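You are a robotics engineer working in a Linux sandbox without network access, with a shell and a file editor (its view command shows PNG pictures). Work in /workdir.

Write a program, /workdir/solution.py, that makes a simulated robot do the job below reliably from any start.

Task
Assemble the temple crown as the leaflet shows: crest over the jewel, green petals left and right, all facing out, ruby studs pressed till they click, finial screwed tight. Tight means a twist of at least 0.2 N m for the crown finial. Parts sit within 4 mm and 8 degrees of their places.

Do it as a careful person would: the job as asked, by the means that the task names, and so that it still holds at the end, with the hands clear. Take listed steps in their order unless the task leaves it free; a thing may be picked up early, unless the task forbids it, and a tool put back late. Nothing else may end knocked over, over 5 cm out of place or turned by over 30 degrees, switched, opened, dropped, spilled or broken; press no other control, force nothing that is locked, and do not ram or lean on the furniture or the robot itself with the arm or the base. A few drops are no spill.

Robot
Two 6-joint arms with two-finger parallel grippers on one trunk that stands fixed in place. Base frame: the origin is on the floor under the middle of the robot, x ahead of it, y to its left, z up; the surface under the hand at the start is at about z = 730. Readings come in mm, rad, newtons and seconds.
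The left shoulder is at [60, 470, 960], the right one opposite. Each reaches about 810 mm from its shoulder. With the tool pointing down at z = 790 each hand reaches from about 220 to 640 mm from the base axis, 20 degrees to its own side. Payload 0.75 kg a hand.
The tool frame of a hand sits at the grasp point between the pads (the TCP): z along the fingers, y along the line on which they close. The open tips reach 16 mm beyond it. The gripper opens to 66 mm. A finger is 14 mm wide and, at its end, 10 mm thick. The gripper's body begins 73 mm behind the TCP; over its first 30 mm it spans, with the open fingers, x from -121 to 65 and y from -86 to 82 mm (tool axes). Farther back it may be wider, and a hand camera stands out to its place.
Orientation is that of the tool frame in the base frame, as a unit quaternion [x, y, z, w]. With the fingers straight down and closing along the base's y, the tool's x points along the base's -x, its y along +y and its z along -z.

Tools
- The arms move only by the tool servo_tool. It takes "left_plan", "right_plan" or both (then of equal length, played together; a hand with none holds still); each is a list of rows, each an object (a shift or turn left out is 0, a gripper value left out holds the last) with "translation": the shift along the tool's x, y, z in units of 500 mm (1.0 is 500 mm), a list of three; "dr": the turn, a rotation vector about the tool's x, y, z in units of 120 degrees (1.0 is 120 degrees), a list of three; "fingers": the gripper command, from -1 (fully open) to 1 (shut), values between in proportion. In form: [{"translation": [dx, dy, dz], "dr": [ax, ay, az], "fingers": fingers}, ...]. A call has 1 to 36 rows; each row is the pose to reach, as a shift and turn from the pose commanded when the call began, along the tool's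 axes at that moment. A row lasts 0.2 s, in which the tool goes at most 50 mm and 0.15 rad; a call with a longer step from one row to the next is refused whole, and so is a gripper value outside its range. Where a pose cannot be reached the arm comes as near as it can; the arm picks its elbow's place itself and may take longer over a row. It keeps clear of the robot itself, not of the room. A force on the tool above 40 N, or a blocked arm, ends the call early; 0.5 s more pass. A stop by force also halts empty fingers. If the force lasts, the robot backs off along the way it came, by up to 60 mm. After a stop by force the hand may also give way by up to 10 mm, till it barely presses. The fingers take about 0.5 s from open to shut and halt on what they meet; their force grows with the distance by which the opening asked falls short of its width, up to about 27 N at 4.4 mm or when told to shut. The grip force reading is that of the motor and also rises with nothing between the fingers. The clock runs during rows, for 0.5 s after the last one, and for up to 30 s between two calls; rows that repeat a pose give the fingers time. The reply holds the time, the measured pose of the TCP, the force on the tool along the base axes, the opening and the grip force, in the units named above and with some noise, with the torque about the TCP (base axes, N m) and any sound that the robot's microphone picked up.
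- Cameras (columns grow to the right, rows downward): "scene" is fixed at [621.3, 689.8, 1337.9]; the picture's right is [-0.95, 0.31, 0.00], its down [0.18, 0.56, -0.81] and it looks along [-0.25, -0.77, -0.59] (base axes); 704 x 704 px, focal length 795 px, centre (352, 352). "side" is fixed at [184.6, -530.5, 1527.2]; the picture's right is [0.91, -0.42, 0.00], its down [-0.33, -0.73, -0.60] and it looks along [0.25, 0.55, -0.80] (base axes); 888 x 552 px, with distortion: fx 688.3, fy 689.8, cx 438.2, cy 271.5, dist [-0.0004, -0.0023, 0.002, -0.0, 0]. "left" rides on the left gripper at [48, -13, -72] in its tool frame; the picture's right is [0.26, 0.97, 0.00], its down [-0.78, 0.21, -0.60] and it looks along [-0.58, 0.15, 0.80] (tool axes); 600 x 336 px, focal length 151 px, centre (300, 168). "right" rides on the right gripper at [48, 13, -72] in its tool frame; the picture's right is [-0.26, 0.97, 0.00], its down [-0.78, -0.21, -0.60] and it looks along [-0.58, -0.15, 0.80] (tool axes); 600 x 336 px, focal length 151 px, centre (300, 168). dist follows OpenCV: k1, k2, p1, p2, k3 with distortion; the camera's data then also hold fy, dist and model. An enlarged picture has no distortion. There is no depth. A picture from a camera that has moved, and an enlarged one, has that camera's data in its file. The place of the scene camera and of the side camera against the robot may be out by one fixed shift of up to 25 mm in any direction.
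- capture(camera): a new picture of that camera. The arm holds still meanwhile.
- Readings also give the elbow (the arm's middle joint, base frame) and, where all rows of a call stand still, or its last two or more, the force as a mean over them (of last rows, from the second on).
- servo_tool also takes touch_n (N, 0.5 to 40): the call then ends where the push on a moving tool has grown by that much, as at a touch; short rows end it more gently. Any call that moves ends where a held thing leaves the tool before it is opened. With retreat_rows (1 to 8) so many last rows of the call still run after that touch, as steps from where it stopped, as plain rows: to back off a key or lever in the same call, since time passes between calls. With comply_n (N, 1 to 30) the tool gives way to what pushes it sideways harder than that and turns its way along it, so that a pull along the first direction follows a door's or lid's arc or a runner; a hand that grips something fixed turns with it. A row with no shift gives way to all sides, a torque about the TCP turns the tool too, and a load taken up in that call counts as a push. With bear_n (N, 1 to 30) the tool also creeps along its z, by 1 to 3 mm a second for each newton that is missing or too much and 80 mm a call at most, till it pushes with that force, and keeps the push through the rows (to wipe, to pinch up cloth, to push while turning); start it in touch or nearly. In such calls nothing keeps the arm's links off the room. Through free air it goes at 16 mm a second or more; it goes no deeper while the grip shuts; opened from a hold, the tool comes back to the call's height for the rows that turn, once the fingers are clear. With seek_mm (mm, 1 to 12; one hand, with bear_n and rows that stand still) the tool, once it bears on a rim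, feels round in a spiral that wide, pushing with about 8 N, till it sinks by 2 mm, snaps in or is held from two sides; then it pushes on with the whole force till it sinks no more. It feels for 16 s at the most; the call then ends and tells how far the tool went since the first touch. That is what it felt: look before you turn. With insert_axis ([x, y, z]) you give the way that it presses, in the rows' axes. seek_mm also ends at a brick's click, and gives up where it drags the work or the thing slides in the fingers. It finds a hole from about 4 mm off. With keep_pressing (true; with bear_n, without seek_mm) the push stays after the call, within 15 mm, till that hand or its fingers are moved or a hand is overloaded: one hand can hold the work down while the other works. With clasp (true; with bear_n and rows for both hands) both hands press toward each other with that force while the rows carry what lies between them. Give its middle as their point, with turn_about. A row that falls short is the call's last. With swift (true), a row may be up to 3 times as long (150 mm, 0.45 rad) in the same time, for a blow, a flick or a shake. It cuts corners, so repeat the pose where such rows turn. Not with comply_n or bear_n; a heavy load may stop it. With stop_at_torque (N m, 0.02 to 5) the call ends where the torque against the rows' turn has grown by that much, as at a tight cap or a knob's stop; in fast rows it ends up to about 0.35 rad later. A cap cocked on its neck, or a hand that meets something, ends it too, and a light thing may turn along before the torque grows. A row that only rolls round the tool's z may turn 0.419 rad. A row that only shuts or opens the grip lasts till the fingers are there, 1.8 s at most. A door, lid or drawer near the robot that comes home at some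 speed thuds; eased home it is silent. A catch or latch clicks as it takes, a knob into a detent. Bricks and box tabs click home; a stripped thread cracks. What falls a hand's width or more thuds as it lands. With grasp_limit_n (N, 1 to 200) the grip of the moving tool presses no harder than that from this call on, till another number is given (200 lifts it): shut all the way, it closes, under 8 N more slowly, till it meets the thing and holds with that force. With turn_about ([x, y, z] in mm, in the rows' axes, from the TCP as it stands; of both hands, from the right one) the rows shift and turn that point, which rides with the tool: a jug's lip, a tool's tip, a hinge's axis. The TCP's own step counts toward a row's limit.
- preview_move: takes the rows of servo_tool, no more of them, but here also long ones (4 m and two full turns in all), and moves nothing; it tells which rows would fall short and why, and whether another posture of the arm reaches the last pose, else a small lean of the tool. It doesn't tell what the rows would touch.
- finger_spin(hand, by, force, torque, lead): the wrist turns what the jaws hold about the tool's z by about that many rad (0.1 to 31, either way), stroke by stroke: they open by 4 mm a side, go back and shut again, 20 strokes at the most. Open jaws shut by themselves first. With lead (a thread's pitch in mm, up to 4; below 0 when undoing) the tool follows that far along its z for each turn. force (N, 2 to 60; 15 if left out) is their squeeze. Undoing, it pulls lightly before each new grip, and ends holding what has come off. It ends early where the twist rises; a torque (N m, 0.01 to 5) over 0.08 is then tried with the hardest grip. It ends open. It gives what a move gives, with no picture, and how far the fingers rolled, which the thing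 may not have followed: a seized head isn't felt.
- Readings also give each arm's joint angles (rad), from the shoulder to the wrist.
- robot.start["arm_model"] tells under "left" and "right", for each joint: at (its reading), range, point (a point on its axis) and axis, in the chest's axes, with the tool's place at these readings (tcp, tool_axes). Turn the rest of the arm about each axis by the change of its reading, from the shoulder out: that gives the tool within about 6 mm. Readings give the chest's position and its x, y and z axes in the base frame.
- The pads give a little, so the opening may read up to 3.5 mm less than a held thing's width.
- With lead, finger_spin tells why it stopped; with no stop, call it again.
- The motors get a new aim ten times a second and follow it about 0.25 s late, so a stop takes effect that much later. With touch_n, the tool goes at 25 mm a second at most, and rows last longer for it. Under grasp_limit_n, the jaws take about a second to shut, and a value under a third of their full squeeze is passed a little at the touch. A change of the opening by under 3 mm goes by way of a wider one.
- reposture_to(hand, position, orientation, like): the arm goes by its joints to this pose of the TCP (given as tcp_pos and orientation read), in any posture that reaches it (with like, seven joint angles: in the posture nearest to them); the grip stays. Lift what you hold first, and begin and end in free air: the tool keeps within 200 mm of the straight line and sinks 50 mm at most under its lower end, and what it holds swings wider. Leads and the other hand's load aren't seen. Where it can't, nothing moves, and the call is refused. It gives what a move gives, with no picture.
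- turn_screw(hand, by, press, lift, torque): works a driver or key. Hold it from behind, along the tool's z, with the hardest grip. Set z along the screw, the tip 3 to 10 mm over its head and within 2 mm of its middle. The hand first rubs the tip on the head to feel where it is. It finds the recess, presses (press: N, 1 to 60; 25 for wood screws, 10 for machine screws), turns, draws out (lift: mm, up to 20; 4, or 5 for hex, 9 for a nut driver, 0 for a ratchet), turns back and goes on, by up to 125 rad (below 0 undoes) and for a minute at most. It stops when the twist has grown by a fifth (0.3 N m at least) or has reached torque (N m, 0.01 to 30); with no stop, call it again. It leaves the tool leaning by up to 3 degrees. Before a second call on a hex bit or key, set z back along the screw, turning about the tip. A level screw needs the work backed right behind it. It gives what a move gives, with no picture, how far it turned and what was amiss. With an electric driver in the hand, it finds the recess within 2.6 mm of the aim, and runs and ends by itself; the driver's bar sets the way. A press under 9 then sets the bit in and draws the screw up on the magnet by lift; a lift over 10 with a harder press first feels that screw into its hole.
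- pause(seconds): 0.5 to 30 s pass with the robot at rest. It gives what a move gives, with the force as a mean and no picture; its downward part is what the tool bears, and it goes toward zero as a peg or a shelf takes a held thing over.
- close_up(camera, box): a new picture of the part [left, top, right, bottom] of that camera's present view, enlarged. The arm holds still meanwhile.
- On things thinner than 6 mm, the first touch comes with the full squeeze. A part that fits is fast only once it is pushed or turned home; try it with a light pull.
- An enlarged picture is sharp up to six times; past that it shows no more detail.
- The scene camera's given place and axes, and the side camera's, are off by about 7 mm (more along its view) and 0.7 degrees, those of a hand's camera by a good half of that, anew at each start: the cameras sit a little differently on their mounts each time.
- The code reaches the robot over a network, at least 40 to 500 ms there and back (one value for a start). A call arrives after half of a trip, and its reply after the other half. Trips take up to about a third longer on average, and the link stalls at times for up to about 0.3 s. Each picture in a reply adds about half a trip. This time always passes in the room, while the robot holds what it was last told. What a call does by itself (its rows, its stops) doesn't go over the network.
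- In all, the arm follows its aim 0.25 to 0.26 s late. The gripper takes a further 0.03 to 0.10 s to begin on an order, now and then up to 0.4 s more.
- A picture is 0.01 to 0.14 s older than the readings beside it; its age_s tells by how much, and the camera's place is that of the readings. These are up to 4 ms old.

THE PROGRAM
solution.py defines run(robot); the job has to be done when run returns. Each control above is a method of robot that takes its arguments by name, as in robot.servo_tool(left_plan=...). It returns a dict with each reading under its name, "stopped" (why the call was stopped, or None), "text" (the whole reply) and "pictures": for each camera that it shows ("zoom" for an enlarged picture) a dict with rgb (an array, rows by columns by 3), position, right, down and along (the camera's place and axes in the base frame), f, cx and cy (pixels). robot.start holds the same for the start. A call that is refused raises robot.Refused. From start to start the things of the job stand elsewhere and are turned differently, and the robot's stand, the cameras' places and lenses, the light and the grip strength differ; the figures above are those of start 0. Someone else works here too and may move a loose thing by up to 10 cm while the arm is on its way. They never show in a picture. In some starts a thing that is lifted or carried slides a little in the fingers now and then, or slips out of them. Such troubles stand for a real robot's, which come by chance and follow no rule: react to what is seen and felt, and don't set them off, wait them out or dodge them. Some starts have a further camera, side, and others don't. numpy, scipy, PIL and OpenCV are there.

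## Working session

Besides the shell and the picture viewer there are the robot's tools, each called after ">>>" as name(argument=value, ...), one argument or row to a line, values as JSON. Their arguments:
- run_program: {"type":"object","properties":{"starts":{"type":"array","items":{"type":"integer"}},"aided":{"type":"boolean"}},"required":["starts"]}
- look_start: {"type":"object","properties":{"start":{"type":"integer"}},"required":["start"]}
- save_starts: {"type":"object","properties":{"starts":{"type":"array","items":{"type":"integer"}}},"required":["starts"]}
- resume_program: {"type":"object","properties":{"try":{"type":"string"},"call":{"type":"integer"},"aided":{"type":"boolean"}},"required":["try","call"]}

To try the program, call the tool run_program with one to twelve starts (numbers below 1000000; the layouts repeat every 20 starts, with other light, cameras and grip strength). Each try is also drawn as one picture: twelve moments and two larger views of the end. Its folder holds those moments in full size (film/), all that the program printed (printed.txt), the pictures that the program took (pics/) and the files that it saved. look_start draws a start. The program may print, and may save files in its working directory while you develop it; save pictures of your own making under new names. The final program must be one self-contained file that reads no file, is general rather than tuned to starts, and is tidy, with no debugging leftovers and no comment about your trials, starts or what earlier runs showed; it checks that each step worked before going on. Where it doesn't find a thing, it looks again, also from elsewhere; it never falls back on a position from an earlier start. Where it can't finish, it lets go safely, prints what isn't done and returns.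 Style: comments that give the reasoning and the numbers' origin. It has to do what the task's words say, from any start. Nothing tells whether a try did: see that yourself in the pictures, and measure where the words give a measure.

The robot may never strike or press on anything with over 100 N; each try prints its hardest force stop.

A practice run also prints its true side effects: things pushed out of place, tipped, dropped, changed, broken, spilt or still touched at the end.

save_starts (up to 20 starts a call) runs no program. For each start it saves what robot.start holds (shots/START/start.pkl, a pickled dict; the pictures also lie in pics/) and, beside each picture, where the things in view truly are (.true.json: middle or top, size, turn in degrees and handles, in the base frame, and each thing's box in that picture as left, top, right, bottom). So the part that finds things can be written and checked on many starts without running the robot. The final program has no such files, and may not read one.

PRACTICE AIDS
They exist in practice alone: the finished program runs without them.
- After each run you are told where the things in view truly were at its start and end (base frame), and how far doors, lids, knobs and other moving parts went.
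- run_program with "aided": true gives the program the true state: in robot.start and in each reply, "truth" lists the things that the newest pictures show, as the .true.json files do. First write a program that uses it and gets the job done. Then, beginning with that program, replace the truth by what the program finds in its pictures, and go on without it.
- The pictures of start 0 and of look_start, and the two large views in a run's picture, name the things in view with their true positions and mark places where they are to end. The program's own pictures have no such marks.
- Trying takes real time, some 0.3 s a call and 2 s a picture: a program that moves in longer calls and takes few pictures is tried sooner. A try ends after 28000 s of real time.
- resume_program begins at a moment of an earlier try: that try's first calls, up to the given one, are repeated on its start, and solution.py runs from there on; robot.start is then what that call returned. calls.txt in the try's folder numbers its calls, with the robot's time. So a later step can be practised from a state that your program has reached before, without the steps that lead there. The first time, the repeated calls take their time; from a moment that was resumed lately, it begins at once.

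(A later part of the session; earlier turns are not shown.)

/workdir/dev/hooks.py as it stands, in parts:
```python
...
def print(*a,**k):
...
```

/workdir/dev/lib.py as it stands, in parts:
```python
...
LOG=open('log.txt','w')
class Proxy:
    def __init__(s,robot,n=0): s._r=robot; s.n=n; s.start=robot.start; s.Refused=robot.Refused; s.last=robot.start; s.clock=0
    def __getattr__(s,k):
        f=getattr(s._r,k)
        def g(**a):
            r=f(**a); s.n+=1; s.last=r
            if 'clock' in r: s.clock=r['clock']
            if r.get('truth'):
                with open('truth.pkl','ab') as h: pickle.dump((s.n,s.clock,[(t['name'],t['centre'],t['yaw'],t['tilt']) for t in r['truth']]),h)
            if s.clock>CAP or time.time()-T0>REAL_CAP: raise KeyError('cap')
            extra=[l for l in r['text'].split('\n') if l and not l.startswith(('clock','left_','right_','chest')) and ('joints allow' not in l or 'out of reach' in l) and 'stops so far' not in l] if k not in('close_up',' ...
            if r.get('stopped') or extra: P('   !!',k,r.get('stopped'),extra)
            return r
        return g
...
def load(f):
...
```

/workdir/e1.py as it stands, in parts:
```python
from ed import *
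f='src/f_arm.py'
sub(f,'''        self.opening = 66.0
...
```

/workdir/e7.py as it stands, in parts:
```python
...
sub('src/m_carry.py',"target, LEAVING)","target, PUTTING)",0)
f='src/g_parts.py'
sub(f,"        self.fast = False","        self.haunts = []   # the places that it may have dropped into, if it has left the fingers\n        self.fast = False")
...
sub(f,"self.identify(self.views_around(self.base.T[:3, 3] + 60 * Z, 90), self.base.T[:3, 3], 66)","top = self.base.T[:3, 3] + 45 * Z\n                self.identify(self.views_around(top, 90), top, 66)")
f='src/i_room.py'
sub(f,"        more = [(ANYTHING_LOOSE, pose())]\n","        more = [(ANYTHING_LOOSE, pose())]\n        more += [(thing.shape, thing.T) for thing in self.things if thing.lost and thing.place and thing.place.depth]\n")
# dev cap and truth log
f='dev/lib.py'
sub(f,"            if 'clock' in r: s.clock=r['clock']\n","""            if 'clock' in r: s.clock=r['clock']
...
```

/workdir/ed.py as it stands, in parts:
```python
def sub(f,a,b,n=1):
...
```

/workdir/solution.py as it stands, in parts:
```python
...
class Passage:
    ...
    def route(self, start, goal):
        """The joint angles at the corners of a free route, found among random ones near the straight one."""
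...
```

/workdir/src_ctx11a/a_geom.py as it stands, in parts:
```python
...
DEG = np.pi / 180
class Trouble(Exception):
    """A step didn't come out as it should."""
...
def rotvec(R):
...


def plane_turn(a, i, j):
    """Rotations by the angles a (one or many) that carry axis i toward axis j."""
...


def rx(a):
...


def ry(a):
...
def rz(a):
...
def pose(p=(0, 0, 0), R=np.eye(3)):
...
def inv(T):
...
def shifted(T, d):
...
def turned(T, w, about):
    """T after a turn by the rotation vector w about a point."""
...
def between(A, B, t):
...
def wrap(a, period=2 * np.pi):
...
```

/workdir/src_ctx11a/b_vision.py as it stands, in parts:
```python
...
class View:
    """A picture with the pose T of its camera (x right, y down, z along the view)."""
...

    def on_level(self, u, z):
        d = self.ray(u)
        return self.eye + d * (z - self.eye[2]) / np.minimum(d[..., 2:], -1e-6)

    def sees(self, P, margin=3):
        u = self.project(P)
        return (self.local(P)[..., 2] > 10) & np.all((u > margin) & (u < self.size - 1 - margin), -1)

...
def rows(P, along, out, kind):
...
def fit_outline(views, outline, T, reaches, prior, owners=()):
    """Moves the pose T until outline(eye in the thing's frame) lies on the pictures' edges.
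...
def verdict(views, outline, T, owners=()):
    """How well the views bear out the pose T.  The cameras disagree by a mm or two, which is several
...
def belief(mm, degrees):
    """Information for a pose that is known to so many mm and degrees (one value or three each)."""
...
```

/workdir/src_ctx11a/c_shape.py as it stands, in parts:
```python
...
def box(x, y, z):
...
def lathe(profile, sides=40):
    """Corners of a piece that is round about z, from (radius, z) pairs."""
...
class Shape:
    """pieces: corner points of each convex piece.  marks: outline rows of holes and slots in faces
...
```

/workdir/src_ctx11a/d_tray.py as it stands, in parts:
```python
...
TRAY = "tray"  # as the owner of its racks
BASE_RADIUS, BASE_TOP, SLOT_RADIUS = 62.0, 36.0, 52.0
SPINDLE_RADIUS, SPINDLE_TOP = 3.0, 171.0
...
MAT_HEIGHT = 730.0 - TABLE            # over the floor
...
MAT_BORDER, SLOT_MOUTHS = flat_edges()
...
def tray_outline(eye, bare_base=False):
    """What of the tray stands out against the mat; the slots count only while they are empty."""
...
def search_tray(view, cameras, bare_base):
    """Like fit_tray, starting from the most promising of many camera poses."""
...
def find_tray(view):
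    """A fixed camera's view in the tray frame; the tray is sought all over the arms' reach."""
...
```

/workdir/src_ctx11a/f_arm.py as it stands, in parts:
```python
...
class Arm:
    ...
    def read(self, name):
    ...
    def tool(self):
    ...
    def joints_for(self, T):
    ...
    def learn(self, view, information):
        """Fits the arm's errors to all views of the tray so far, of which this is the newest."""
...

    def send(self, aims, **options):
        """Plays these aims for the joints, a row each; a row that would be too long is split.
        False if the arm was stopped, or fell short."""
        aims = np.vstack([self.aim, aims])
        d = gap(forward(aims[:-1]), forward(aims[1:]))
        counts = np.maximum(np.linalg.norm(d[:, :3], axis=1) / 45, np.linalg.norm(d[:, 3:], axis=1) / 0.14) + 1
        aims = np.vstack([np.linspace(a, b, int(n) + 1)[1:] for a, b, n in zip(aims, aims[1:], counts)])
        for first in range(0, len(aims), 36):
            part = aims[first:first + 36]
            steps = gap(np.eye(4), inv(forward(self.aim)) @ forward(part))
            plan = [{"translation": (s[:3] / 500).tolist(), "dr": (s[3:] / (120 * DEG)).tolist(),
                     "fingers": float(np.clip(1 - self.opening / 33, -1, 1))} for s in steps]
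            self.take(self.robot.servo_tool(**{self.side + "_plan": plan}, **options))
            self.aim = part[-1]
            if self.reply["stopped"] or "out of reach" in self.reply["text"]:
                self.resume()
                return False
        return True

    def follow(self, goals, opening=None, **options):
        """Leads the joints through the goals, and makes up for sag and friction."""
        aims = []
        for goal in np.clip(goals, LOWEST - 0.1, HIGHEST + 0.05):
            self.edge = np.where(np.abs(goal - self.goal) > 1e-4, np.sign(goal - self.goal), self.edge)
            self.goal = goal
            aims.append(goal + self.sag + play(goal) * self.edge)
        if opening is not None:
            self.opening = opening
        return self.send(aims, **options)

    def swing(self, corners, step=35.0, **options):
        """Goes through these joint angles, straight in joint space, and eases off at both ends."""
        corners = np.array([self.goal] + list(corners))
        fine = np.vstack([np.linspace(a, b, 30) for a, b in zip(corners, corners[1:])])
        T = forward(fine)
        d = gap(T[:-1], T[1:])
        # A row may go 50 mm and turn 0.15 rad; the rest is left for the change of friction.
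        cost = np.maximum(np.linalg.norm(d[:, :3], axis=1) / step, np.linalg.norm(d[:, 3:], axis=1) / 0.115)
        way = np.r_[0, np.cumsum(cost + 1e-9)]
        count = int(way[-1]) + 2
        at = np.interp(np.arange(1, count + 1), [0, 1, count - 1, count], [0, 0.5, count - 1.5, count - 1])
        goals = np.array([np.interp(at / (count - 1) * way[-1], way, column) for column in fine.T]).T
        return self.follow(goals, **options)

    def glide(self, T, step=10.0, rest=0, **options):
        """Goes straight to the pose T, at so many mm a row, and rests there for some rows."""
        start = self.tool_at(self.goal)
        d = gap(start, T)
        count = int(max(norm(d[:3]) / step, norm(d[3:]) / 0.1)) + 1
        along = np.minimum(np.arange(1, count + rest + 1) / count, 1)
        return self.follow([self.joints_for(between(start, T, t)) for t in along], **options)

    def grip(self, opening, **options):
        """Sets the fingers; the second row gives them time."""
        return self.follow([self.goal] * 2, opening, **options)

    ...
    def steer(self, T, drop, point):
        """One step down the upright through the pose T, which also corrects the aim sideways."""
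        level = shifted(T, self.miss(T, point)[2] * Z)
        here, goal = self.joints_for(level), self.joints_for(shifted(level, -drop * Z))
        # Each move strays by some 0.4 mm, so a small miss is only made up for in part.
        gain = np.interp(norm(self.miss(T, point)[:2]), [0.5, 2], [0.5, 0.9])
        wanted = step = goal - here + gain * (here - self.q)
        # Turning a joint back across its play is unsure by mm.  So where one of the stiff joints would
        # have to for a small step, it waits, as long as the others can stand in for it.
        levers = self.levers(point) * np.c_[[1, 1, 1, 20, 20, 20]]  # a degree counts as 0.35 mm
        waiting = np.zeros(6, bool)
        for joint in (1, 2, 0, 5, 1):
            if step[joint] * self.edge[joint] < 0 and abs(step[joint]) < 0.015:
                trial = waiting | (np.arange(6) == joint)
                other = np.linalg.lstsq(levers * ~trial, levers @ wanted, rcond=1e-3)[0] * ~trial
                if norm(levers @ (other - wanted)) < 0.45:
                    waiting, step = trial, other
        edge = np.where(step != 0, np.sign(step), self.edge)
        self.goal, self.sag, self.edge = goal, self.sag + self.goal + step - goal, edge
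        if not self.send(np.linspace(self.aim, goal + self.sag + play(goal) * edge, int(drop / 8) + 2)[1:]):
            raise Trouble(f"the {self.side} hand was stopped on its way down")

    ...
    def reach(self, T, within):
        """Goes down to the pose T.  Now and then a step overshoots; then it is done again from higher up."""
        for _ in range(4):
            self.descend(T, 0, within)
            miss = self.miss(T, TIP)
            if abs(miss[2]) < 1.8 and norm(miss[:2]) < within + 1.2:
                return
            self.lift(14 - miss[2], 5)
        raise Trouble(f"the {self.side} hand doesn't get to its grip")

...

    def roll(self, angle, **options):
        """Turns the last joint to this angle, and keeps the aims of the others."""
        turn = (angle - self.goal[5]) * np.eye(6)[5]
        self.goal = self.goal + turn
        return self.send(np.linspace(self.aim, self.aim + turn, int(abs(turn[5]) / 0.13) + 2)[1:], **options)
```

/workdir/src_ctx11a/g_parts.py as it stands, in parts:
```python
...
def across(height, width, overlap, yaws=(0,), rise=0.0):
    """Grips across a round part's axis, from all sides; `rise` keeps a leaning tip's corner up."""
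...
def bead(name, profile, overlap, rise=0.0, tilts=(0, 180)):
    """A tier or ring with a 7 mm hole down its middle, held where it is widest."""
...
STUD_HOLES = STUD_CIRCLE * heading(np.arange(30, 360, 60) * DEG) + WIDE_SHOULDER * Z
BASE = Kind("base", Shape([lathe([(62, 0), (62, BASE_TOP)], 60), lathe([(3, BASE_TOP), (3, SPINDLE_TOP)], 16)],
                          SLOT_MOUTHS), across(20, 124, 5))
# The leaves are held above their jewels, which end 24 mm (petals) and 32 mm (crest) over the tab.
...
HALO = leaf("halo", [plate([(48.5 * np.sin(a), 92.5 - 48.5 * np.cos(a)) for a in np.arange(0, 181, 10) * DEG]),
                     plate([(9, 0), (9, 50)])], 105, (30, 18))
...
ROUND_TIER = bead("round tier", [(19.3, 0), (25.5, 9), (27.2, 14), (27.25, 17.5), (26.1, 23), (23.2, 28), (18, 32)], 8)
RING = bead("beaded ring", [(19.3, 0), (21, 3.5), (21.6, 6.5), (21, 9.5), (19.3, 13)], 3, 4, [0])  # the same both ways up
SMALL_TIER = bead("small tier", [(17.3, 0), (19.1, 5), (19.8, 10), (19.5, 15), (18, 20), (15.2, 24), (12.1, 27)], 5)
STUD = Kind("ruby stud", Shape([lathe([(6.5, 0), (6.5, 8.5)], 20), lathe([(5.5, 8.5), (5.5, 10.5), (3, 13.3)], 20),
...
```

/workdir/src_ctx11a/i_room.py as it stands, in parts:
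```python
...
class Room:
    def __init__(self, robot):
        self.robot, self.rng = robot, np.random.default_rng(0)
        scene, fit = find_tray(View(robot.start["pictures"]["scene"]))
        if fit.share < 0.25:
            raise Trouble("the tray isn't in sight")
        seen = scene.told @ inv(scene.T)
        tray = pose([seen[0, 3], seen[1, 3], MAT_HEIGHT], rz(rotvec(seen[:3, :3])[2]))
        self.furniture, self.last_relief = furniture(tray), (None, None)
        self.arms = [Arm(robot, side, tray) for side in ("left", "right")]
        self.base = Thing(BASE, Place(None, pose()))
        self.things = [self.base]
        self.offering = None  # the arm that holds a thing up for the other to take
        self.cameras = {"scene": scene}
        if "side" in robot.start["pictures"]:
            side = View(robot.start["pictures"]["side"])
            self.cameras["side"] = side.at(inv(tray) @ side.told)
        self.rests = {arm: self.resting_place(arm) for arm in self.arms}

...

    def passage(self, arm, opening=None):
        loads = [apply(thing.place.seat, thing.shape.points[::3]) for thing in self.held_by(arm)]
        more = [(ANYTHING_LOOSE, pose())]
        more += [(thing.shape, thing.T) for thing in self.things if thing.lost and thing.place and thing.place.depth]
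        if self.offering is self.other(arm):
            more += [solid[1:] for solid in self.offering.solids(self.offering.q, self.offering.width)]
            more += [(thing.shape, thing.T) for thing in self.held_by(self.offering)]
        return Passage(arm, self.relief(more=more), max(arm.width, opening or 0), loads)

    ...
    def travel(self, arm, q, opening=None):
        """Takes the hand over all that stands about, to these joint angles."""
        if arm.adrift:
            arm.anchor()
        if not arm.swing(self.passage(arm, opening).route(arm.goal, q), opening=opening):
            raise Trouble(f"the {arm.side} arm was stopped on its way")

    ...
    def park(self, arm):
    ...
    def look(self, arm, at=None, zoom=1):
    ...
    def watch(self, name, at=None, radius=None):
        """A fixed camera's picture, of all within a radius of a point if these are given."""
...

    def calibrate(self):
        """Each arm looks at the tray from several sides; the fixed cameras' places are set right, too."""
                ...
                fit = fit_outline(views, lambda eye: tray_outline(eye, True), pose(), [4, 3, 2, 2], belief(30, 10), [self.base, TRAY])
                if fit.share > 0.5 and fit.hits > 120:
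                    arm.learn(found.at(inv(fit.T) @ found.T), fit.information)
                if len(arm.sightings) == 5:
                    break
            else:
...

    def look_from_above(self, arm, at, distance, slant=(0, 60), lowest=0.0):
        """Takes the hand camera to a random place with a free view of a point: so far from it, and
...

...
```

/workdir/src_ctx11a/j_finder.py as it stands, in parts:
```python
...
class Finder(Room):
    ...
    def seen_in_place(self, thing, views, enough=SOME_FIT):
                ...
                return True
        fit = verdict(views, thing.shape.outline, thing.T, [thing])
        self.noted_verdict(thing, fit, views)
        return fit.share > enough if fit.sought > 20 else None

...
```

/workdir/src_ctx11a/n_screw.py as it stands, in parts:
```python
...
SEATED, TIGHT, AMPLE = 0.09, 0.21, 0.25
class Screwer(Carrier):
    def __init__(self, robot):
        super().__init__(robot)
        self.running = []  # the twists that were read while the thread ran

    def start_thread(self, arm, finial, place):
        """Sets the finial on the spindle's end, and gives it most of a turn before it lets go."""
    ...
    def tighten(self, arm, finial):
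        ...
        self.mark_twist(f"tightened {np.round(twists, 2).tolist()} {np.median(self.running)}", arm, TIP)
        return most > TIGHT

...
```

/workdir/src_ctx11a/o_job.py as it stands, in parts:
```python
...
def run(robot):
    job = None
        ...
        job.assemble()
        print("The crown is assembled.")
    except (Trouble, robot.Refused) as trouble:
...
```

```bash
cd /workdir && cat src/a_geom.py src/c_shape.py src/d_tray.py src/e_hand.py src/h_plan.py
```

```text
"""Assembles the temple crown in the order of its leaflet.

All work is done in the tray frame: its origin is on the mat under the spindle, x points from the
jewel to the halo slot, z up; lengths are in mm.  The readings of the arms are off by degrees, so
each arm first calibrates itself by looking at the tray, whose measures are known.
"""
import copy
import itertools
import re

import cv2
import numpy as np
from scipy.optimize import least_squares
from scipy.sparse.csgraph import dijkstra
from scipy.spatial import ConvexHull
from scipy.spatial.transform import Rotation

X, Y, Z = np.eye(3)
DEG = np.pi / 180


class Trouble(Exception):
    """A step didn't come out as it should."""


# ---------------------------------------------------------------------------------------------
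# Poses: 4 x 4 matrices
# ---------------------------------------------------------------------------------------------

def unit(v):
    return v / np.maximum(np.linalg.norm(v, axis=-1, keepdims=True), 1e-9)


def norm(v):
    return float(np.linalg.norm(v))


def rot(v):
    return cv2.Rodrigues(np.asarray(v, float))[0]


def rotvec(R):
    return Rotation.from_matrix(R).as_rotvec()


def plane_turn(a, i, j):
    """Rotations by the angles a (one or many) that carry axis i toward axis j."""
    R = np.zeros(np.shape(a) + (3, 3)) + np.eye(3)
    R[..., i, i] = R[..., j, j] = np.cos(a)
    R[..., j, i], R[..., i, j] = np.sin(a), -np.sin(a)
    return R


def rx(a):
    return plane_turn(a, 1, 2)


def ry(a):
    return plane_turn(a, 2, 0)


def rz(a):
    return plane_turn(a, 0, 1)


def pose(p=(0, 0, 0), R=np.eye(3)):
    T = np.zeros(np.broadcast_shapes(np.shape(p)[:-1], R.shape[:-2]) + (4, 4))
    T[..., :3, :3], T[..., :3, 3], T[..., 3, 3] = R, p, 1
    return T


def small(x):
    """The pose for a shift x[:3] and a rotation vector x[3:6]."""
    return pose(x[:3], rot(x[3:6]))


def inv(T):
    R = np.swapaxes(T[..., :3, :3], -1, -2)
    return pose(-(R @ T[..., :3, 3:])[..., 0], R)


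def apply(T, P):
    return np.asarray(P, float) @ T[:3, :3].T + T[:3, 3]


def shifted(T, d):
    return pose(T[..., :3, 3] + d, T[..., :3, :3])


def turned(T, w, about):
    """T after a turn by the rotation vector w about a point."""
    R = rot(w)
    return pose(about + R @ (T[:3, 3] - about), R @ T[:3, :3])


def gap(A, B):
    """Shift and rotation vector that lead from A to B, along the outer axes."""
    turn = B[..., :3, :3] @ np.swapaxes(A[..., :3, :3], -1, -2)
    return np.concatenate([B[..., :3, 3] - A[..., :3, 3], rotvec(turn)], -1)


def differ(A, B, mm, degrees):
    d = gap(A, B)
    return norm(d[:3]) > mm or norm(d[3:]) > degrees * DEG


def between(A, B, t):
    d = gap(A, B) * t
    return pose(A[:3, 3] + d[:3], rot(d[3:]) @ A[:3, :3])


def heading(a):
    return np.stack([np.cos(a), np.sin(a), np.zeros_like(a)], -1)


def leaning(yaw, lean):
    """Tool axes with the closing line level and the camera toward `yaw`.

    A positive lean moves the wrist toward the camera's side, which brings the camera down."""
    return rz(yaw) @ ry(lean) @ np.diag([1.0, -1, -1])


def wrap(a, period=2 * np.pi):
    return (a + period / 2) % period - period / 2


# ---------------------------------------------------------------------------------------------
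# Shapes: unions of convex pieces, which give outlines, hide things and stand in the way
# ---------------------------------------------------------------------------------------------

def box(x, y, z):
    return np.array(list(itertools.product(x, y, z)), float)


def plate(profile, thickness=4.0):
    """Corners of a flat piece across x, from (half width, z) pairs."""
    return np.vstack([box((-thickness / 2, thickness / 2), (-w, w), [z]) for w, z in profile])


def lathe(profile, sides=40):
    """Corners of a piece that is round about z, from (radius, z) pairs."""
    return np.vstack([r * heading(np.arange(sides) * 2 * np.pi / sides) + z * Z for r, z in profile])


def depth_outside(planes, P):
    """How far points are outside a convex piece (a little less off its edges); below 0 inside."""
    return (P @ planes[:, :3].T + planes[:, 3]).max(-1)


def passage(planes, start, way):
    """Where the lines start + t * way enter and leave a convex piece; they miss it unless in this order."""
    speed = way @ planes[:, :3].T
    speed = np.where(np.abs(speed) < 1e-9, 1e-9, speed)
    t = -(start @ planes[:, :3].T + planes[:, 3]) / speed
    return np.where(speed < 0, t, -np.inf).max(-1), np.where(speed > 0, t, np.inf).min(-1)


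def crosses(planes, eye, P):
    """Which sight lines from the eye to the points go through a convex piece."""
    enters, leaves = passage(planes, eye, P - eye)
    return np.maximum(enters, 0) < np.minimum(leaves, 1)


def scatter(triangles, spacing):
    """Points all over these triangles."""
    points = []
    for corners in triangles:
        n = int(np.ptp(corners, axis=0).max() / spacing) + 1
        points.append(np.array([(i, j, n - i - j) for i in range(n + 1) for j in range(n + 1 - i)]) @ corners / n)
    return np.vstack(points)


class Shape:
    """pieces: corner points of each convex piece.  marks: outline rows of holes and slots in faces
    that look along +z, or along -z where they lie at the very bottom.  spacing: of the outline's
    points.  blur: how far beyond its model the real thing may hide something."""

    def __init__(self, pieces, marks=np.zeros((0, 10)), spacing=2.0, blur=0.5):
        self.pieces, self.planes, self.marks, self.blur = pieces, [], marks, blur
        edges, faces, owners, surface = [], [], [], []
        for index, corners in enumerate(pieces):
            hull = ConvexHull(corners)
            self.planes.append(np.unique(hull.equations.round(4), axis=0))
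            for i, k in itertools.product(range(len(hull.simplices)), range(3)):
                j = hull.neighbors[i, k]
                a, b = corners[np.delete(hull.simplices[i], k)]
                n1, n2 = hull.equations[[i, j], :3]
                if i < j and n1 @ n2 < 0.9999:
                    count = int(norm(b - a) / spacing) + 1
                    edges.append(line(a, b, count, unit(n1 + n2), ANY))
                    faces += [(n1, n2)] * count
                    owners += [index] * count
            surface.append(scatter(corners[hull.simplices], 2 * spacing))
        edges, faces, owners = np.vstack(edges), np.array(faces), np.array(owners)
        # An edge that runs along or into another piece isn't one of the whole.
        free = np.all([(owners == i) | (depth_outside(planes, edges[:, :3]) > 0.2)
                       for i, planes in enumerate(self.planes)], 0)
        self.edges, self.faces, self.owners = edges[free], faces[free], owners[free]
        self.sharp = (self.faces[:, 0] * self.faces[:, 1]).sum(1) < np.cos(35 * DEG)
        points = np.vstack(pieces + surface)
        self.points = points[np.unique((points / (2 * spacing)).round(), axis=0, return_index=True)[1]]
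        self.low, self.high = points.min(0), points.max(0)
        self.middle = (self.low + self.high) / 2
        self.radius = np.linalg.norm(points - self.middle, axis=1).max()

    def outline(self, eye):
        """The contour, the sharp edges and the marks that show from there."""
        facing = np.einsum("nij,nj->ni", self.faces, eye - self.edges[:, :3]) > 0
        shown = (facing[:, 0] != facing[:, 1]) | (facing[:, 0] & self.sharp)
        up = np.where(self.marks[:, 2] > self.low[2], 1, -1)
        marks = self.marks[up * unit(eye - self.marks[:, :3])[:, 2] > 0.15]
        E, owners = np.vstack([self.edges[shown], marks]), np.r_[self.owners[shown], [-1] * len(marks)]
        for i, planes in enumerate(self.planes if len(self.planes) > 1 else ()):
            seen = (owners == i) | ~crosses(planes + [0, 0, 0, 0.1], eye, E[:, :3])
            E, owners = E[seen], owners[seen]
        return E

    def hides(self, T, eye, P):
        """Which points the shape at the pose T hides from the eye."""
        back = inv(T)
        eye, P = apply(back, eye), apply(back, P)
        way, middle = unit(P - eye), self.middle - eye
        near = np.flatnonzero(middle @ middle - (way @ middle) ** 2 < (self.radius + self.blur) ** 2)
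        hidden = np.zeros(len(P), bool)
        for planes in self.planes if len(near) else ():
            # Stopping 3 mm short leaves the points in sight that merely lie on the shape.
            hidden[near] |= crosses(planes - [0, 0, 0, self.blur], eye, P[near] - 3 * way[near])
        return hidden

    def distance(self, P):
        """How far the nearest of these points (in the shape's frame) is from it; 40 mm at most."""
        P = P[np.linalg.norm(P - self.middle, axis=1) < self.radius + 40]
        return min(depth_outside(planes, P).min(initial=40.0) for planes in self.planes)
# ---------------------------------------------------------------------------------------------
# The tray.  All measures come from outlines fitted to many pictures.
# ---------------------------------------------------------------------------------------------

TRAY = "tray"  # as the owner of its racks
BASE_RADIUS, BASE_TOP, SLOT_RADIUS = 62.0, 36.0, 52.0
SPINDLE_RADIUS, SPINDLE_TOP = 3.0, 171.0
MAT = (-119.0, 239.0, -363.6, 363.6)  # x from, x to, y from, y to
TABLE = -15.0                         # the table's level under the mat
MAT_HEIGHT = 730.0 - TABLE            # over the floor
# Racks: middle x, y, half length along x, along y, height.
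RACKS = np.array([[-50, -220, 12, 95, 20], [20, -220, 12, 95, 20], [100, -160, 12, 25, 20],
                  [175, -275, 15, 30, 40], [130, 0, 11, 70, 12], [180, 0, 11, 70, 12]], float)
SLAB = Shape([box((MAT[0] - 6, MAT[1] + 6), (MAT[2] - 6, MAT[3] + 6), (TABLE, 0))], spacing=100, blur=0)
RACK_SHAPES = [Shape([box((x - hx, x + hx), (y - hy, y + hy), (0, height))], spacing=20, blur=0)
               for x, y, hx, hy, height in RACKS]


def rack_edges():
    """The racks' edges, each with the normals of its two faces."""
    E, faces = [], []
    for x, y, hx, hy, height in RACKS:
        half = np.array([hx, hy, (height - 1) / 2])  # the lowest mm is lost in the mat's shadow
        middle = np.array([x, y, height - half[2]])
        for k, a, b in itertools.product(range(3), (-1, 1), (-1, 1)):
            along, n1, n2 = np.eye(3)[k], a * np.eye(3)[k - 1], b * np.eye(3)[k - 2]
            centre, reach = middle + (n1 + n2) * half, along * (half - 1)
            count = int(half[k] / 3.5) + 1
            E.append(line(centre - reach, centre + reach, count, n1 + n2, ON_MAT))
            faces += [(n1, n2)] * count
    return np.vstack(E), np.array(faces)


def flat_edges():
    """The mat's border, and the mouths of the eight slots (17 x 7 mm)."""
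    x0, x1, y0, y1 = MAT
    corners = np.array([[x0, y0, -0.8], [x1, y0, -0.8], [x1, y1, -0.8], [x0, y1, -0.8]])
    border = [line(a, b, int(norm(b - a) / 14), np.cross(Z, unit(b - a)), ON_MAT)
              for a, b in zip(corners, np.roll(corners, -1, 0))]
    mouth = np.vstack([line([3.5 * s, -7, 0], [3.5 * s, 7, 0], 6, s * X, ANY) for s in (-1, 1)]
                      + [line([-2, 8.5 * s, 0], [2, 8.5 * s, 0], 3, s * Y, ANY) for s in (-1, 1)])
    return np.vstack(border), np.vstack([placed(slot(a), mouth) for a in range(0, 360, 45)])


def slot(degrees):
    """Pose of a leaf that sits in this slot of the base; a leaf shows its face along its own -x."""
    return pose(SLOT_RADIUS * heading(degrees * DEG) + BASE_TOP * Z, rz(degrees * DEG + np.pi))


RACK_EDGES, RACK_FACES = rack_edges()
MAT_BORDER, SLOT_MOUTHS = flat_edges()
BASE_RIM = circle((BASE_TOP - 0.35) * Z, BASE_RADIUS, 90, ON_MAT)


def tray_outline(eye, bare_base=False):
    """What of the tray stands out against the mat; the slots count only while they are empty."""
    facing = np.einsum("nij,nj->ni", RACK_FACES, eye - RACK_EDGES[:, :3]) > 0
    E = [RACK_EDGES[facing[:, 0] != facing[:, 1]], MAT_BORDER]
    if bare_base:
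        E += [BASE_RIM[((eye - BASE_RIM[:, :3]) * BASE_RIM[:, 6:9]).sum(1) < -10], SLOT_MOUTHS]
    return np.vstack(E)


def contrast(view, mat, E, cameras):
    """For each camera pose, how many outline points have the mat outside and none inside."""
    u, n = edge_normals(view, E)
    depth = view.local(E[:, :3])[:, 2:]
    score = 0
    for side in (1, -1):
        P = view.eye + view.ray(u + 2.5 * side * n) * depth
        d = (P - cameras[:, None, :3, 3]) @ cameras[:, :3, :3]
        score = score + side * sample(mat, d[..., :2] / np.maximum(d[..., 2:], 1) * view.f + view.c).sum(1)
    return score


def fit_tray(view, reaches, bare_base=False, prior=belief(30, 10)):
    """The view with its camera where the tray shows it to be, and the fit."""
    fit = fit_outline([view], lambda eye: tray_outline(eye, bare_base), np.eye(4), reaches, prior, [TRAY])
    return view.at(inv(fit.T) @ view.T), fit


def search_tray(view, cameras, bare_base):
    """Like fit_tray, starting from the most promising of many camera poses."""
    E = tray_outline(view.eye)
    E = E[view.shows(E[:, :3], [TRAY], -30)][::2]
    if not len(E):
        return fit_tray(view, [2])
    mat = cv2.GaussianBlur(purple(view.rgb), (0, 0), 1.5)
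    score = np.concatenate([contrast(view, mat, E, cameras[i:i + 2000]) for i in range(0, len(cameras), 2000)])
    tries = []
    for _ in range(4):
        best = cameras[score.argmax()]
        tries.append(fit_tray(view.at(best), [7, 6, 5, 4, 3, 2], bare_base))
        aim = np.linalg.norm(cameras[:, :3, 3] + 300 * cameras[:, :3, 2] - best[:3, 3] - 300 * best[:3, 2], axis=1)
        score[aim < 15] = -np.inf
    return max(tries, key=lambda t: t[1].hits)


def find_tray(view):
    """A fixed camera's view in the tray frame; the tray is sought all over the arms' reach."""
    nominal = pose([370, -20, MAT_HEIGHT])
    best = None
    for yaw in np.arange(-20, 21, 5) * DEG:
        start = view.at(inv(nominal @ pose(R=rz(yaw))) @ view.told)
        cameras = np.array([shifted(start.T, [x, y, 0]) for x in range(-150, 151, 5) for y in range(-200, 201, 5)])
        found = search_tray(start, cameras, True)
        if best is None or found[1].hits > best[1].hits:
            best = found
    return best


# ---------------------------------------------------------------------------------------------
# The hand's shape in the tool frame, measured in pictures that each hand took of the other
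# ---------------------------------------------------------------------------------------------

TIP = 16.0 * Z  # the middle of the fingertips' ends


def finger(side):
    """The finger on the +y or -y side when shut; the cuts are at z = 16, -35, -52 and -73."""
    tip, middle = TIP + box((-7.5, 8), (0, 5.5 * side), [0]), box((-22, 17), (3 * side, 25 * side), [-35])
    root = box((-29, 26), (3 * side, 28 * side), (-52, -73))
    return Shape([np.vstack([tip, middle]), np.vstack([middle, root])], blur=1.5)


FINGERS = {side: finger(side) for side in (1, -1)}
# The fingers' rail and its plate, the two camera housings, and the wrist.
HAND_BODY = Shape([box((-22, 22), (-86, 86), (-73, -105)), box((-36, 36), (-50, 50), (-95, -105)),
                   box((-121, -30), (-25, 25), (-93, -160)), box((30, 65), (-25, 25), (-70, -105)),
                   box((-40, 40), (-45, 45), (-100, -235))], spacing=5, blur=10)
LINK = Shape([box((-35, 35), (-35, 35), (-30, 330))], spacing=15, blur=10)  # upper arm or forearm


def finger_points(width):
    return np.vstack([shape.points + side * width / 2 * Y for side, shape in FINGERS.items()])
# ---------------------------------------------------------------------------------------------
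# Room to move.  Hands come to the work straight from above, so a map of heights tells it all.
# ---------------------------------------------------------------------------------------------

def placed_pieces(shape, T):
    return [(apply(T, corners), planes @ inv(T)) for corners, planes in zip(shape.pieces, shape.planes)]


class Relief:
    """The heights of all that stands about, a pixel to the mm."""

    CORNER, SIZE = np.array([-330, -660]), np.array([800, 1320])

    def __init__(self, solids, ground=None):
        """solids: (shape, pose) of all that stands on another relief or on the table."""
        height = np.full(self.SIZE, TABLE, np.float32) if ground is None else ground.height.copy()
        for corners, planes in (piece for solid in solids for piece in placed_pieces(*solid)):
            low = np.clip(corners.min(0)[:2] - self.CORNER, 0, self.SIZE).astype(int)
            high = np.clip(corners.max(0)[:2] - self.CORNER + 2, 0, self.SIZE).astype(int)
            area = np.s_[low[0]:high[0], low[1]:high[1]]
            xy = np.moveaxis(np.mgrid[area], 0, -1) + self.CORNER
            bottom, top = passage(planes, np.dstack([xy, 0 * xy[..., 0]]), Z)
            height[area] = np.maximum(height[area], np.where(bottom < top, top, TABLE))
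        self.height, self.grown = height, {}

    def widened(self, margin):
        if margin not in self.grown:
            disc = cv2.getStructuringElement(cv2.MORPH_ELLIPSE, (2 * margin + 1,) * 2)
            self.grown[margin] = cv2.dilate(np.ceil(self.height).astype(np.int16), disc).ravel()
        return self.grown[margin]

    def cells(self, T, points):
        """The map's cells under the points at each of the poses T, and the points' heights."""
        P = T[:, :3, :3].astype(np.float32) @ points.T.astype(np.float32) + T[:, :3, 3:].astype(np.float32)
        i, j = (np.clip(P[:, k] - self.CORNER[k] + 0.5, 0, self.SIZE[k] - 1).astype(np.int32) for k in (0, 1))
        return i * self.SIZE[1] + j, P[:, 2]

    def under(self, T, points):
        return self.height.ravel()[self.cells(T, points)[0]]

    def rise(self, T, points, margins):
        """How far the points at each of the poses T must rise to be clear by each sideways margin."""
        cells, heights = self.cells(T, points)
        return np.array([(self.widened(margin)[cells] - heights).max(1) for margin in margins])

    def squeeze(self, T, width):
        """The cost of having the hand at the poses T: 0 with 6 mm around the fingers, inf where it hits."""
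        fingers = self.rise(T, finger_points(width), (1, 2, 3, 4, 6)) < 0
        body = self.rise(T, HAND_BODY.points, (4, 6, 8, 11, 15)) < -6
        return np.array([np.inf, 8, 4, 2, 1, 0])[(fingers & body).sum(0)]


class Passage:
    """Tells where an arm is free to travel, with its fingers so far open and the points of its load."""

    # On its way the arm strays by up to a cm sideways and sags by up to 15 mm.  The narrower
    # margins do only near the ends of a route.
    ASIDE, BELOW = (15, 8, 4, 2), np.array([22, 12, 6, 2])

    def __init__(self, arm, relief, width, loads):
        self.arm, self.relief = arm, relief
        self.points = np.vstack([finger_points(width)[::3], HAND_BODY.points] + loads)

    def headroom(self, T):
        """How far the hand must rise from the pose T to travel freely."""
        return self.relief.rise(T[None], self.points, self.ASIDE[:1])[0, 0] + self.BELOW[0] + 1

    def grade(self, q):
        """How many of the margins hand and forearm keep at these joint angles."""
        rise = np.maximum(self.relief.rise(self.arm.tool_at(q), self.points, self.ASIDE),
                          self.relief.rise(self.arm.links(q)[1], LINK.points, self.ASIDE))
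        return (rise < -self.BELOW[:, None]).sum(0)

    def route(self, start, goal):
        """The joint angles at the corners of a free route, found among random ones near the straight one."""
        ends = np.array([start, goal])
        spots, grades = self.arm.tool_at(ends)[:, :3, 3], self.grade(ends)

        def free(q):
            near = np.linalg.norm(self.arm.tool_at(q)[:, None, :3, 3] - spots, axis=-1) < 50
            return self.grade(q) >= np.where(near, grades, len(self.ASIDE)).min(1)

        def length(step):
            return np.linalg.norm(step * [500, 500, 400, 250, 250, 150], axis=-1)

        rng = np.random.default_rng(0)
        along = np.clip(rng.uniform(-0.3, 1.3, (400, 1)), 0, 1)
        aside = rng.normal(size=(400, 6)) * [0.15, 0.3, 0.3, 0.3, 0.3, 0.2] * rng.uniform(0, 1.3, (400, 1))
        nodes = np.clip(start + along * (goal - start) + aside, LOWEST, HIGHEST)
        nodes = np.vstack([ends, nodes[free(nodes)]])
        cost = length(nodes[:, None] - nodes) + 30
        # Only the legs of the shortest route are checked.  A blocked one is struck out, and its
        # corners are made dearer, since their other legs are likely to be blocked as well.
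        for _ in range(1500):
            lengths, before = dijkstra(cost, indices=1, return_predecessors=True)
            if np.isinf(lengths[0]):
                break
            route = [0]
            while route[-1] != 1:
                route.append(before[route[-1]])
            for i, j in zip(route, route[1:]):
                if not free(np.linspace(nodes[i], nodes[j], int(length(nodes[i] - nodes[j]) / 6) + 5)).all():
                    cost[i, j] = cost[j, i] = np.inf
                    cost[[i, j]] += 20
                    break
            else:
                return nodes[route[1:]]
        raise Trouble(f"there is no free way for the {self.arm.side} arm")


def furniture(tray):
    """The mat, the racks, the slanted leaflet beyond them, the corner's walls, and the robot's own platform
    with the 2 cm that the robot keeps from it."""
    pieces = [np.vstack([box((268, 470), (-400, 400), [TABLE]), box((418, 470), (-400, 400), [240])]),
              box((-330, 470), (-660, -640), (TABLE, 900)), box((460, 470), (-660, 660), (TABLE, 900)),
              apply(inv(tray), box((-100, 190), (-700, 700), (700, 830)))]
    return Relief([(shape, pose()) for shape in [Shape(pieces, spacing=100), SLAB] + RACK_SHAPES])


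def opening_for(width, spare):
    return np.minimum(width + spare, 66.0)


# How much wider than a part the fingers open to take and to leave it, and how much room they need
# to put it: it does no harm if they brush something as they open.
TAKING, LEAVING, PUTTING = 14.0, 7.0, 3.5


class Access:
    """The cheapest yaw in which each arm can hold a part by each of its grips at a place.

    cost and turn have a row for each arm and a column for each grip."""

    def __init__(self, arms, relief, kind, place, spare):
        self.place = place
        T = place.T @ kind.turns[None] @ kind.grips[:, None]
        tilt = np.arccos(np.clip(-T[..., 2, 2], -1, 1))
        # The joints need room where the part sits, and where it has come clear.
        lifted = shifted(T, (place.depth + 25) * Z)
        room = np.array([np.minimum(slack(arm.joints_for(T)), slack(arm.joints_for(lifted))) for arm in arms])
        usable = (room > 0) & (tilt < place.lean)
        cost = np.full(tilt.shape, np.inf)
        for width in np.unique(kind.widths):
            these = usable.any(0) & (kind.widths == width)[:, None]
            if these.any():
                cost[these] = relief.squeeze(T[these], opening_for(width, spare))
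        cost = cost + (tilt / (45 * DEG)) ** 2 + 3 * ramp(room, 0.3, 0) ** 2 - 0.3 * np.minimum(room, 0.8)
        cost[~usable] = np.inf
        cost[[arm is place.on for arm in arms]] = np.inf
        self.cost, self.turn = cost.min(-1), cost.argmin(-1)


def best_carry(source, target):
    """The cheapest (cost, arm's index, grip's index) that serves at both places."""
    cost = source.cost + target.cost
    return (cost.min(),) + np.unravel_index(cost.argmin(), cost.shape)
```

```bash
cd /workdir && grep -n "self\.note\|self\.mark\b\|self\.mark(\|self\.chosen\|noted_verdict\|mark_twist\|step_done" src/*.py; python3 - <<'E'
import ast,re,glob
s='\n'.join(open(f).read() for f in sorted(glob.glob('/workdir/src/[a-z]_*.py')))
t=ast.parse(s); names=set()
for n in ast.walk(t):
    if isinstance(n,(ast.FunctionDef,ast.ClassDef)): names.add(n.name)
    if isinstance(n,ast.Name) and isinstance(n.ctx,ast.Store): names.add(n.id)
    if isinstance(n,ast.Attribute) and isinstance(n.ctx,ast.Store): names.add(n.attr)
used={n.id for n in ast.walk(t) if isinstance(n,ast.Name) and isinstance(n.ctx,ast.Load)}|{n.attr for n in ast.walk(t) if isinstance(n,ast.Attribute) and isinstance(n.ctx,ast.Load)}
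print(sorted(names-used))
for f in ast.walk(t):
    if isinstance(f,ast.FunctionDef):
        u={n.id for n in ast.walk(f) if isinstance(n,ast.Name) and isinstance(n.ctx,ast.Load)}
        st={n.id for n in ast.walk(f) if isinstance(n,ast.Name) and isinstance(n.ctx,ast.Store)}
        un=[a.arg for a in f.args.args if a.arg not in u and a.arg!='self']+[x for x in st-u if x!='_']
        if un: print(f.name,un)
print([ (i,len(l)) for i,l in enumerate(s.split('\n')) if len(l)>120])
E
grep -n "options\|rest=" src/*.py | grep -v "^src/f_arm" ; python3 - <<'E'
import json,glob,collections
for s in range(20):
    d={}
    for f in glob.glob(f'/workdir/shots/{s}/pics/*.true.json'):
        for t in json.load(open(f))['things']:
            if 'tier' in t['name'] or 'ring' in t['name']: d[t['name'].split()[0]]=t['tilt']
    print(s,{k:v for k,v in d.items() if v>3},end='; ')
E
```

```text
src/j_finder.py:138:        self.noted_verdict(thing, fit, views)
src/j_finder.py:150:        self.note([view], thing)
src/k_survey.py:90:        self.note_found(views, spot, found)
src/k_survey.py:119:                self.note_overview(overview, depth)
src/l_handling.py:91:            self.note(views, thing)
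src/l_handling.py:115:            self.note(views, thing)
src/l_handling.py:144:            self.mark("nudge", arm, seat, tip, 5)
src/l_handling.py:171:            self.mark("press", arm, seat, tip, force)
src/l_handling.py:204:        self.mark("pushed", arm, stud.T @ hold, TIP, stud.fast)
src/m_carry.py:112:        self.chosen(best)
src/n_screw.py:37:            self.note(views, finial)
src/n_screw.py:40:            self.mark("thread", arm, place.T @ inv(finial.place.seat), finial.place.seat[:3, 3], 0)
src/n_screw.py:54:        self.mark_twist("roll", arm, TIP)
src/n_screw.py:69:        self.mark_twist(f"tightened {np.round(twists, 2).tolist()} {np.median(self.running)}", arm, TIP)
src/n_screw.py:94:        self.note(views, finial)
src/n_screw.py:123:            self.mark_twist(f"height {height:.1f}", arm, TIP)
src/o_job.py:94:                    self.step_done(kind)
['SPINDLE_RADIUS', '_', 'on_level', 'run', 'rx', 'wrap']
[(977, 121), (1025, 122), (1405, 123), (1408, 134), (1421, 130), (1441, 129), (1534, 121), (1627, 127), (2025, 121), (2042, 123), (2088, 123)]
0 {}; 1 {'small': 180}; 2 {'small': 180}; 3 {}; 4 {}; 5 {}; 6 {}; 7 {}; 8 {'beaded': 24}; 9 {}; 10 {'wide': 15}; 11 {}; 12 {'wide': 12}; 13 {}; 14 {'round': 180}; 15 {}; 16 {'small': 180}; 17 {'small': 36}; 18 {}; 19 {}; 
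```

```bash
cd /workdir && sed -i -E '/self\.(note|mark|chosen|noted_verdict|mark_twist|step_done|note_found|note_overview)\(/ s/$/  # DEV/' src/*.py && cat > build.sh <<'E'
#!/bin/bash
# build.sh [tail file]: concatenates the sources (and a development tail) into solution.py; without a tail, hook lines are dropped
cd /workdir
python3 - "$@" <<'P'
import sys,glob
parts=[open(f).read().strip('\n') for f in sorted(glob.glob('src/[a-z]_*.py'))+sys.argv[1:]]
s='\n\n\n'.join(parts)+'\n'
if len(sys.argv)==1: s=''.join(l for l in s.splitlines(True) if not l.rstrip().endswith('# DEV'))
open('solution.py','w').write(s)
P
python3 -m py_compile solution.py
E
python3 - <<'E'
from ed import *
# unused things
between('src/b_vision.py','    def on_level','    def sees','')
between('src/c_shape.py','\n    def distance',None,'')
between('src/a_geom.py','\n\ndef wrap',None,'')
between('src/a_geom.py','def rx(a)','def ry(a)','')
sub('dev/lib.py','class Proxy:','def rx(a): return plane_turn(a,1,2)\ndef wrap(a,period=2*np.pi): return (a+period/2)%period-period/2\nclass Proxy:')
sub('src/g_parts.py','''Shape([lathe([(62, 0), (62, BASE_TOP)], 60), lathe([(3, BASE_TOP), (3, SPINDLE_TOP)], 16)],
                          SLOT_MOUTHS), across(20, 124, 5))''','''Shape([lathe([(BASE_RADIUS, 0), (BASE_RADIUS, BASE_TOP)], 60),
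                           lathe([(SPINDLE_RADIUS, BASE_TOP), (SPINDLE_RADIUS, SPINDLE_TOP)], 16)], SLOT_MOUTHS),
            across(20, 2 * BASE_RADIUS, 5))''')
sub('src/g_parts.py','''RING = bead("beaded ring", [(19.3, 0), (21, 3.5), (21.6, 6.5), (21, 9.5), (19.3, 13)], 3, 4, [0])  # the same both ways up
''','''# The ring is the same both ways up.
RING = bead("beaded ring", [(19.3, 0), (21, 3.5), (21.6, 6.5), (21, 9.5), (19.3, 13)], 3, 4, [0])
''')
# unused options
f='src/f_arm.py'
for a,b in [('def send(self, aims, **options):','def send(self, aims):'),('plan}, **options))','plan}))'),
 ('opening=None, **options):','opening=None):'),('return self.send(aims, **options)','return self.send(aims)'),
 ('def swing(self, corners, step=35.0, **options):','def swing(self, corners, opening=None):'),
 ('axis=1) / step, np.linalg','axis=1) / 35, np.linalg'),('return self.follow(goals, **options)','return self.follow(goals, opening)'),
 ('''    def glide(self, T, step=10.0, rest=0, **options):
        """Goes straight to the pose T, at so many mm a row, and rests there for some rows."""''','''    def glide(self, T, step):
        """Goes straight to the pose T, at so many mm a row."""'''),
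 ('''        along = np.minimum(np.arange(1, count + rest + 1) / count, 1)
        return self.follow([self.joints_for(between(start, T, t)) for t in along], **options)''','''        return self.follow([self.joints_for(between(start, T, k / count)) for k in range(1, count + 1)])'''),
 ('def grip(self, opening, **options):','def grip(self, opening):'),('* 2, opening, **options)','* 2, opening)'),
 ('def roll(self, angle, **options):','def roll(self, angle):'),('+ 2)[1:], **options)','+ 2)[1:])'),
 ('''higher up."""
        for _ in range(4):''','''higher up."""
        for _ in range(6):''')]: sub(f,a,b)
sub('src/i_room.py','route(arm.goal, q), opening=opening)','route(arm.goal, q), opening)')
# tray: look again
between('src/d_tray.py','def find_tray(view):',None,'''def find_tray(robot):
    """The tray's pose in the base frame, from the first camera that shows it anywhere in the arms' reach."""
    shifts = box(range(-150, 151, 5), range(-200, 201, 5), [0])
    for name in [name for name in ("scene", "side", "left", "right") * 2 if name in robot.start["pictures"]]:
        view, tries = View(robot.capture(camera=name)["pictures"][name]), []
        for yaw in np.arange(-20, 21, 5) * DEG:
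            start = view.at(inv(pose([370, -20, MAT_HEIGHT], rz(yaw))) @ view.told)
            tries.append(search_tray(start, shifted(start.T, shifts), True))
        found, fit = max(tries, key=lambda t: t[1].hits)
        if fit.share > 0.25:
            seen = view.told @ inv(found.T)
            return pose([seen[0, 3], seen[1, 3], MAT_HEIGHT], rz(rotvec(seen[:3, :3])[2]))
    raise Trouble("the tray isn't in sight")
''')
between('src/i_room.py','        scene, fit = find_tray','        self.furniture,','        tray = find_tray(robot)\n')
between('src/i_room.py','        self.cameras = {"scene"','        self.rests =','''        fixed = {name: View(picture) for name, picture in robot.start["pictures"].items() if name in ("scene", "side")}
        self.cameras = {name: view.at(inv(tray) @ view.told) for name, view in fixed.items()}
''')
between('src/i_room.py','    def calibrate(self):','    def look_from_above','''    def sight_tray(self, views):
        """The first of these views from one place, set where the tray shows it to be, and the information;
        (None, None) if the tray doesn't fit well."""
        fit = fit_outline(views, lambda eye: tray_outline(eye, True), pose(), [4, 3, 2, 2], belief(30, 10),
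                          [self.base, TRAY])
        return (views[0].at(inv(fit.T) @ views[0].T), fit.information) if fit.share > 0.5 and fit.hits > 120 else (None, None)

    def calibrate_arm(self, arm, aside):
        """Has the arm look five times at the tray, at its middle and at a point aside in turn."""
        for attempt in range(12):
            at = np.array(aside if attempt % 2 else [30, 0, 30], float)
            self.look_from_above(arm, at, 300, lowest=SPINDLE_TOP + 65)
            # The readings are up to 6 degrees off at first, and good to a degree after three views.
            done = len(arm.sightings)
            doubt = np.arange(-12, 13, 2) if done < 1 else np.arange(-6, 7, 2) if done < 3 else [0]
            whole = self.look(arm)
            cameras = [turned(whole.T, w * DEG, arm.tool[:3, 3]) for w in box(doubt, doubt, doubt)]
            found, _ = search_tray(whole, np.array(cameras), True)
            view, information = self.sight_tray([found, self.look(arm, at, 2.5).at(found.T)])
            if view:
                arm.learn(view, information)
            if len(arm.sightings) == 5:
                return
        raise Trouble(f"the {arm.side} hand's camera doesn't make out the tray")

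    def calibrate(self):
        """Calibrates the arms, and sets the fixed cameras' places right; one that can't be is left aside."""
        for arm, aside in zip(self.arms, ([60, 200, 10], [60, -130, 20])):
            self.calibrate_arm(arm, aside)
        self.park(self.arms[1])
        for name, whole in list(self.cameras.items()):
            cameras = shifted(whole.T, box(range(-40, 41, 5), range(-40, 41, 5), (-20, 0, 20)))
            found, _ = search_tray(self.watch(name), cameras, True)
            self.cameras[name] = whole.at(found.T)
            view, _ = self.sight_tray([found, self.watch(name, np.array([60.0, -60, 20]), 170)])
            if view:
                self.cameras[name] = whole.at(view.T)
            else:
                del self.cameras[name]

''')
sub('src/i_room.py','''        return (views[0].at(inv(fit.T) @ views[0].T), fit.information) if fit.share > 0.5 and fit.hits > 120 else (None, None)
''','''        if fit.share > 0.5 and fit.hits > 120:
            return views[0].at(inv(fit.T) @ views[0].T), fit.information
        return None, None
''')
# halo lean
sub('src/j_finder.py','''        fit = verdict(views, thing.shape.outline, thing.T, [thing])
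''','''        # The halo is so tall that the 2 degrees of play in its slot come to 4 mm at its top.
        poses = thing.T @ pose(R=ry(np.array([0, -2, 2] if thing.kind is HALO else [0]) * DEG))
        fit = max((verdict(views, thing.shape.outline, T, [thing]) for T in poses), key=lambda fit: fit.share)
''')
# report the twist
sub('src/n_screw.py','''        self.running = []  # the twists that were read while the thread ran
''','''        self.running = []  # the twists that were read while the thread ran
        self.twist = 0.0   # the most beyond those that the finial has borne
''')
sub('src/n_screw.py','''        return most > TIGHT''','''        self.twist = most
        return most > TIGHT''')
sub('src/o_job.py','print("The crown is assembled.")','print(f"The crown is assembled: its studs have clicked, and its finial has borne {job.twist:.2f} N m.")')
E
./build.sh; awk 'length>120{print FILENAME": "FNR": "$0}' src/*.py
```

```text
src/g_parts.py: 33:     return plate(np.array([(0.7, 0), (0.92, 0.15), (1, 0.35), (0.9, 0.55), (0.66, 0.72), (0, 1)]) * [half_width, height])
src/i_room.py: 194:                     and not any(shape.hides(S, eye, between(pose(at), pose(eye), 0.15)[None, :3, 3]) for _, shape, S in solids)):
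src/j_finder.py: 85:         """Notes a measured pose.  A bare wide tier's outline fits at nearly any yaw, so its holes have the last word."""
src/k_survey.py: 10: TILTS = np.array([np.eye(3)] + [rot(heading(yaw * DEG) * tilt * DEG) for yaw in range(0, 360, 45) for tilt in range(8, 41, 8)])
src/m_carry.py: 20:             return [place.turned(pose(R=rz(yaw))) for place in places if self.vacant(place, thing) for yaw in (0, np.pi)]
src/m_carry.py: 37:         """Frees the hand: at a stop if its grip serves at one; else, or anyhow, onto the mat just as the thing is held."""
src/m_carry.py: 83:         more = [solid[1:] for solid in self.offering.solids(self.offering.q, self.offering.width)] if self.offering else []
```

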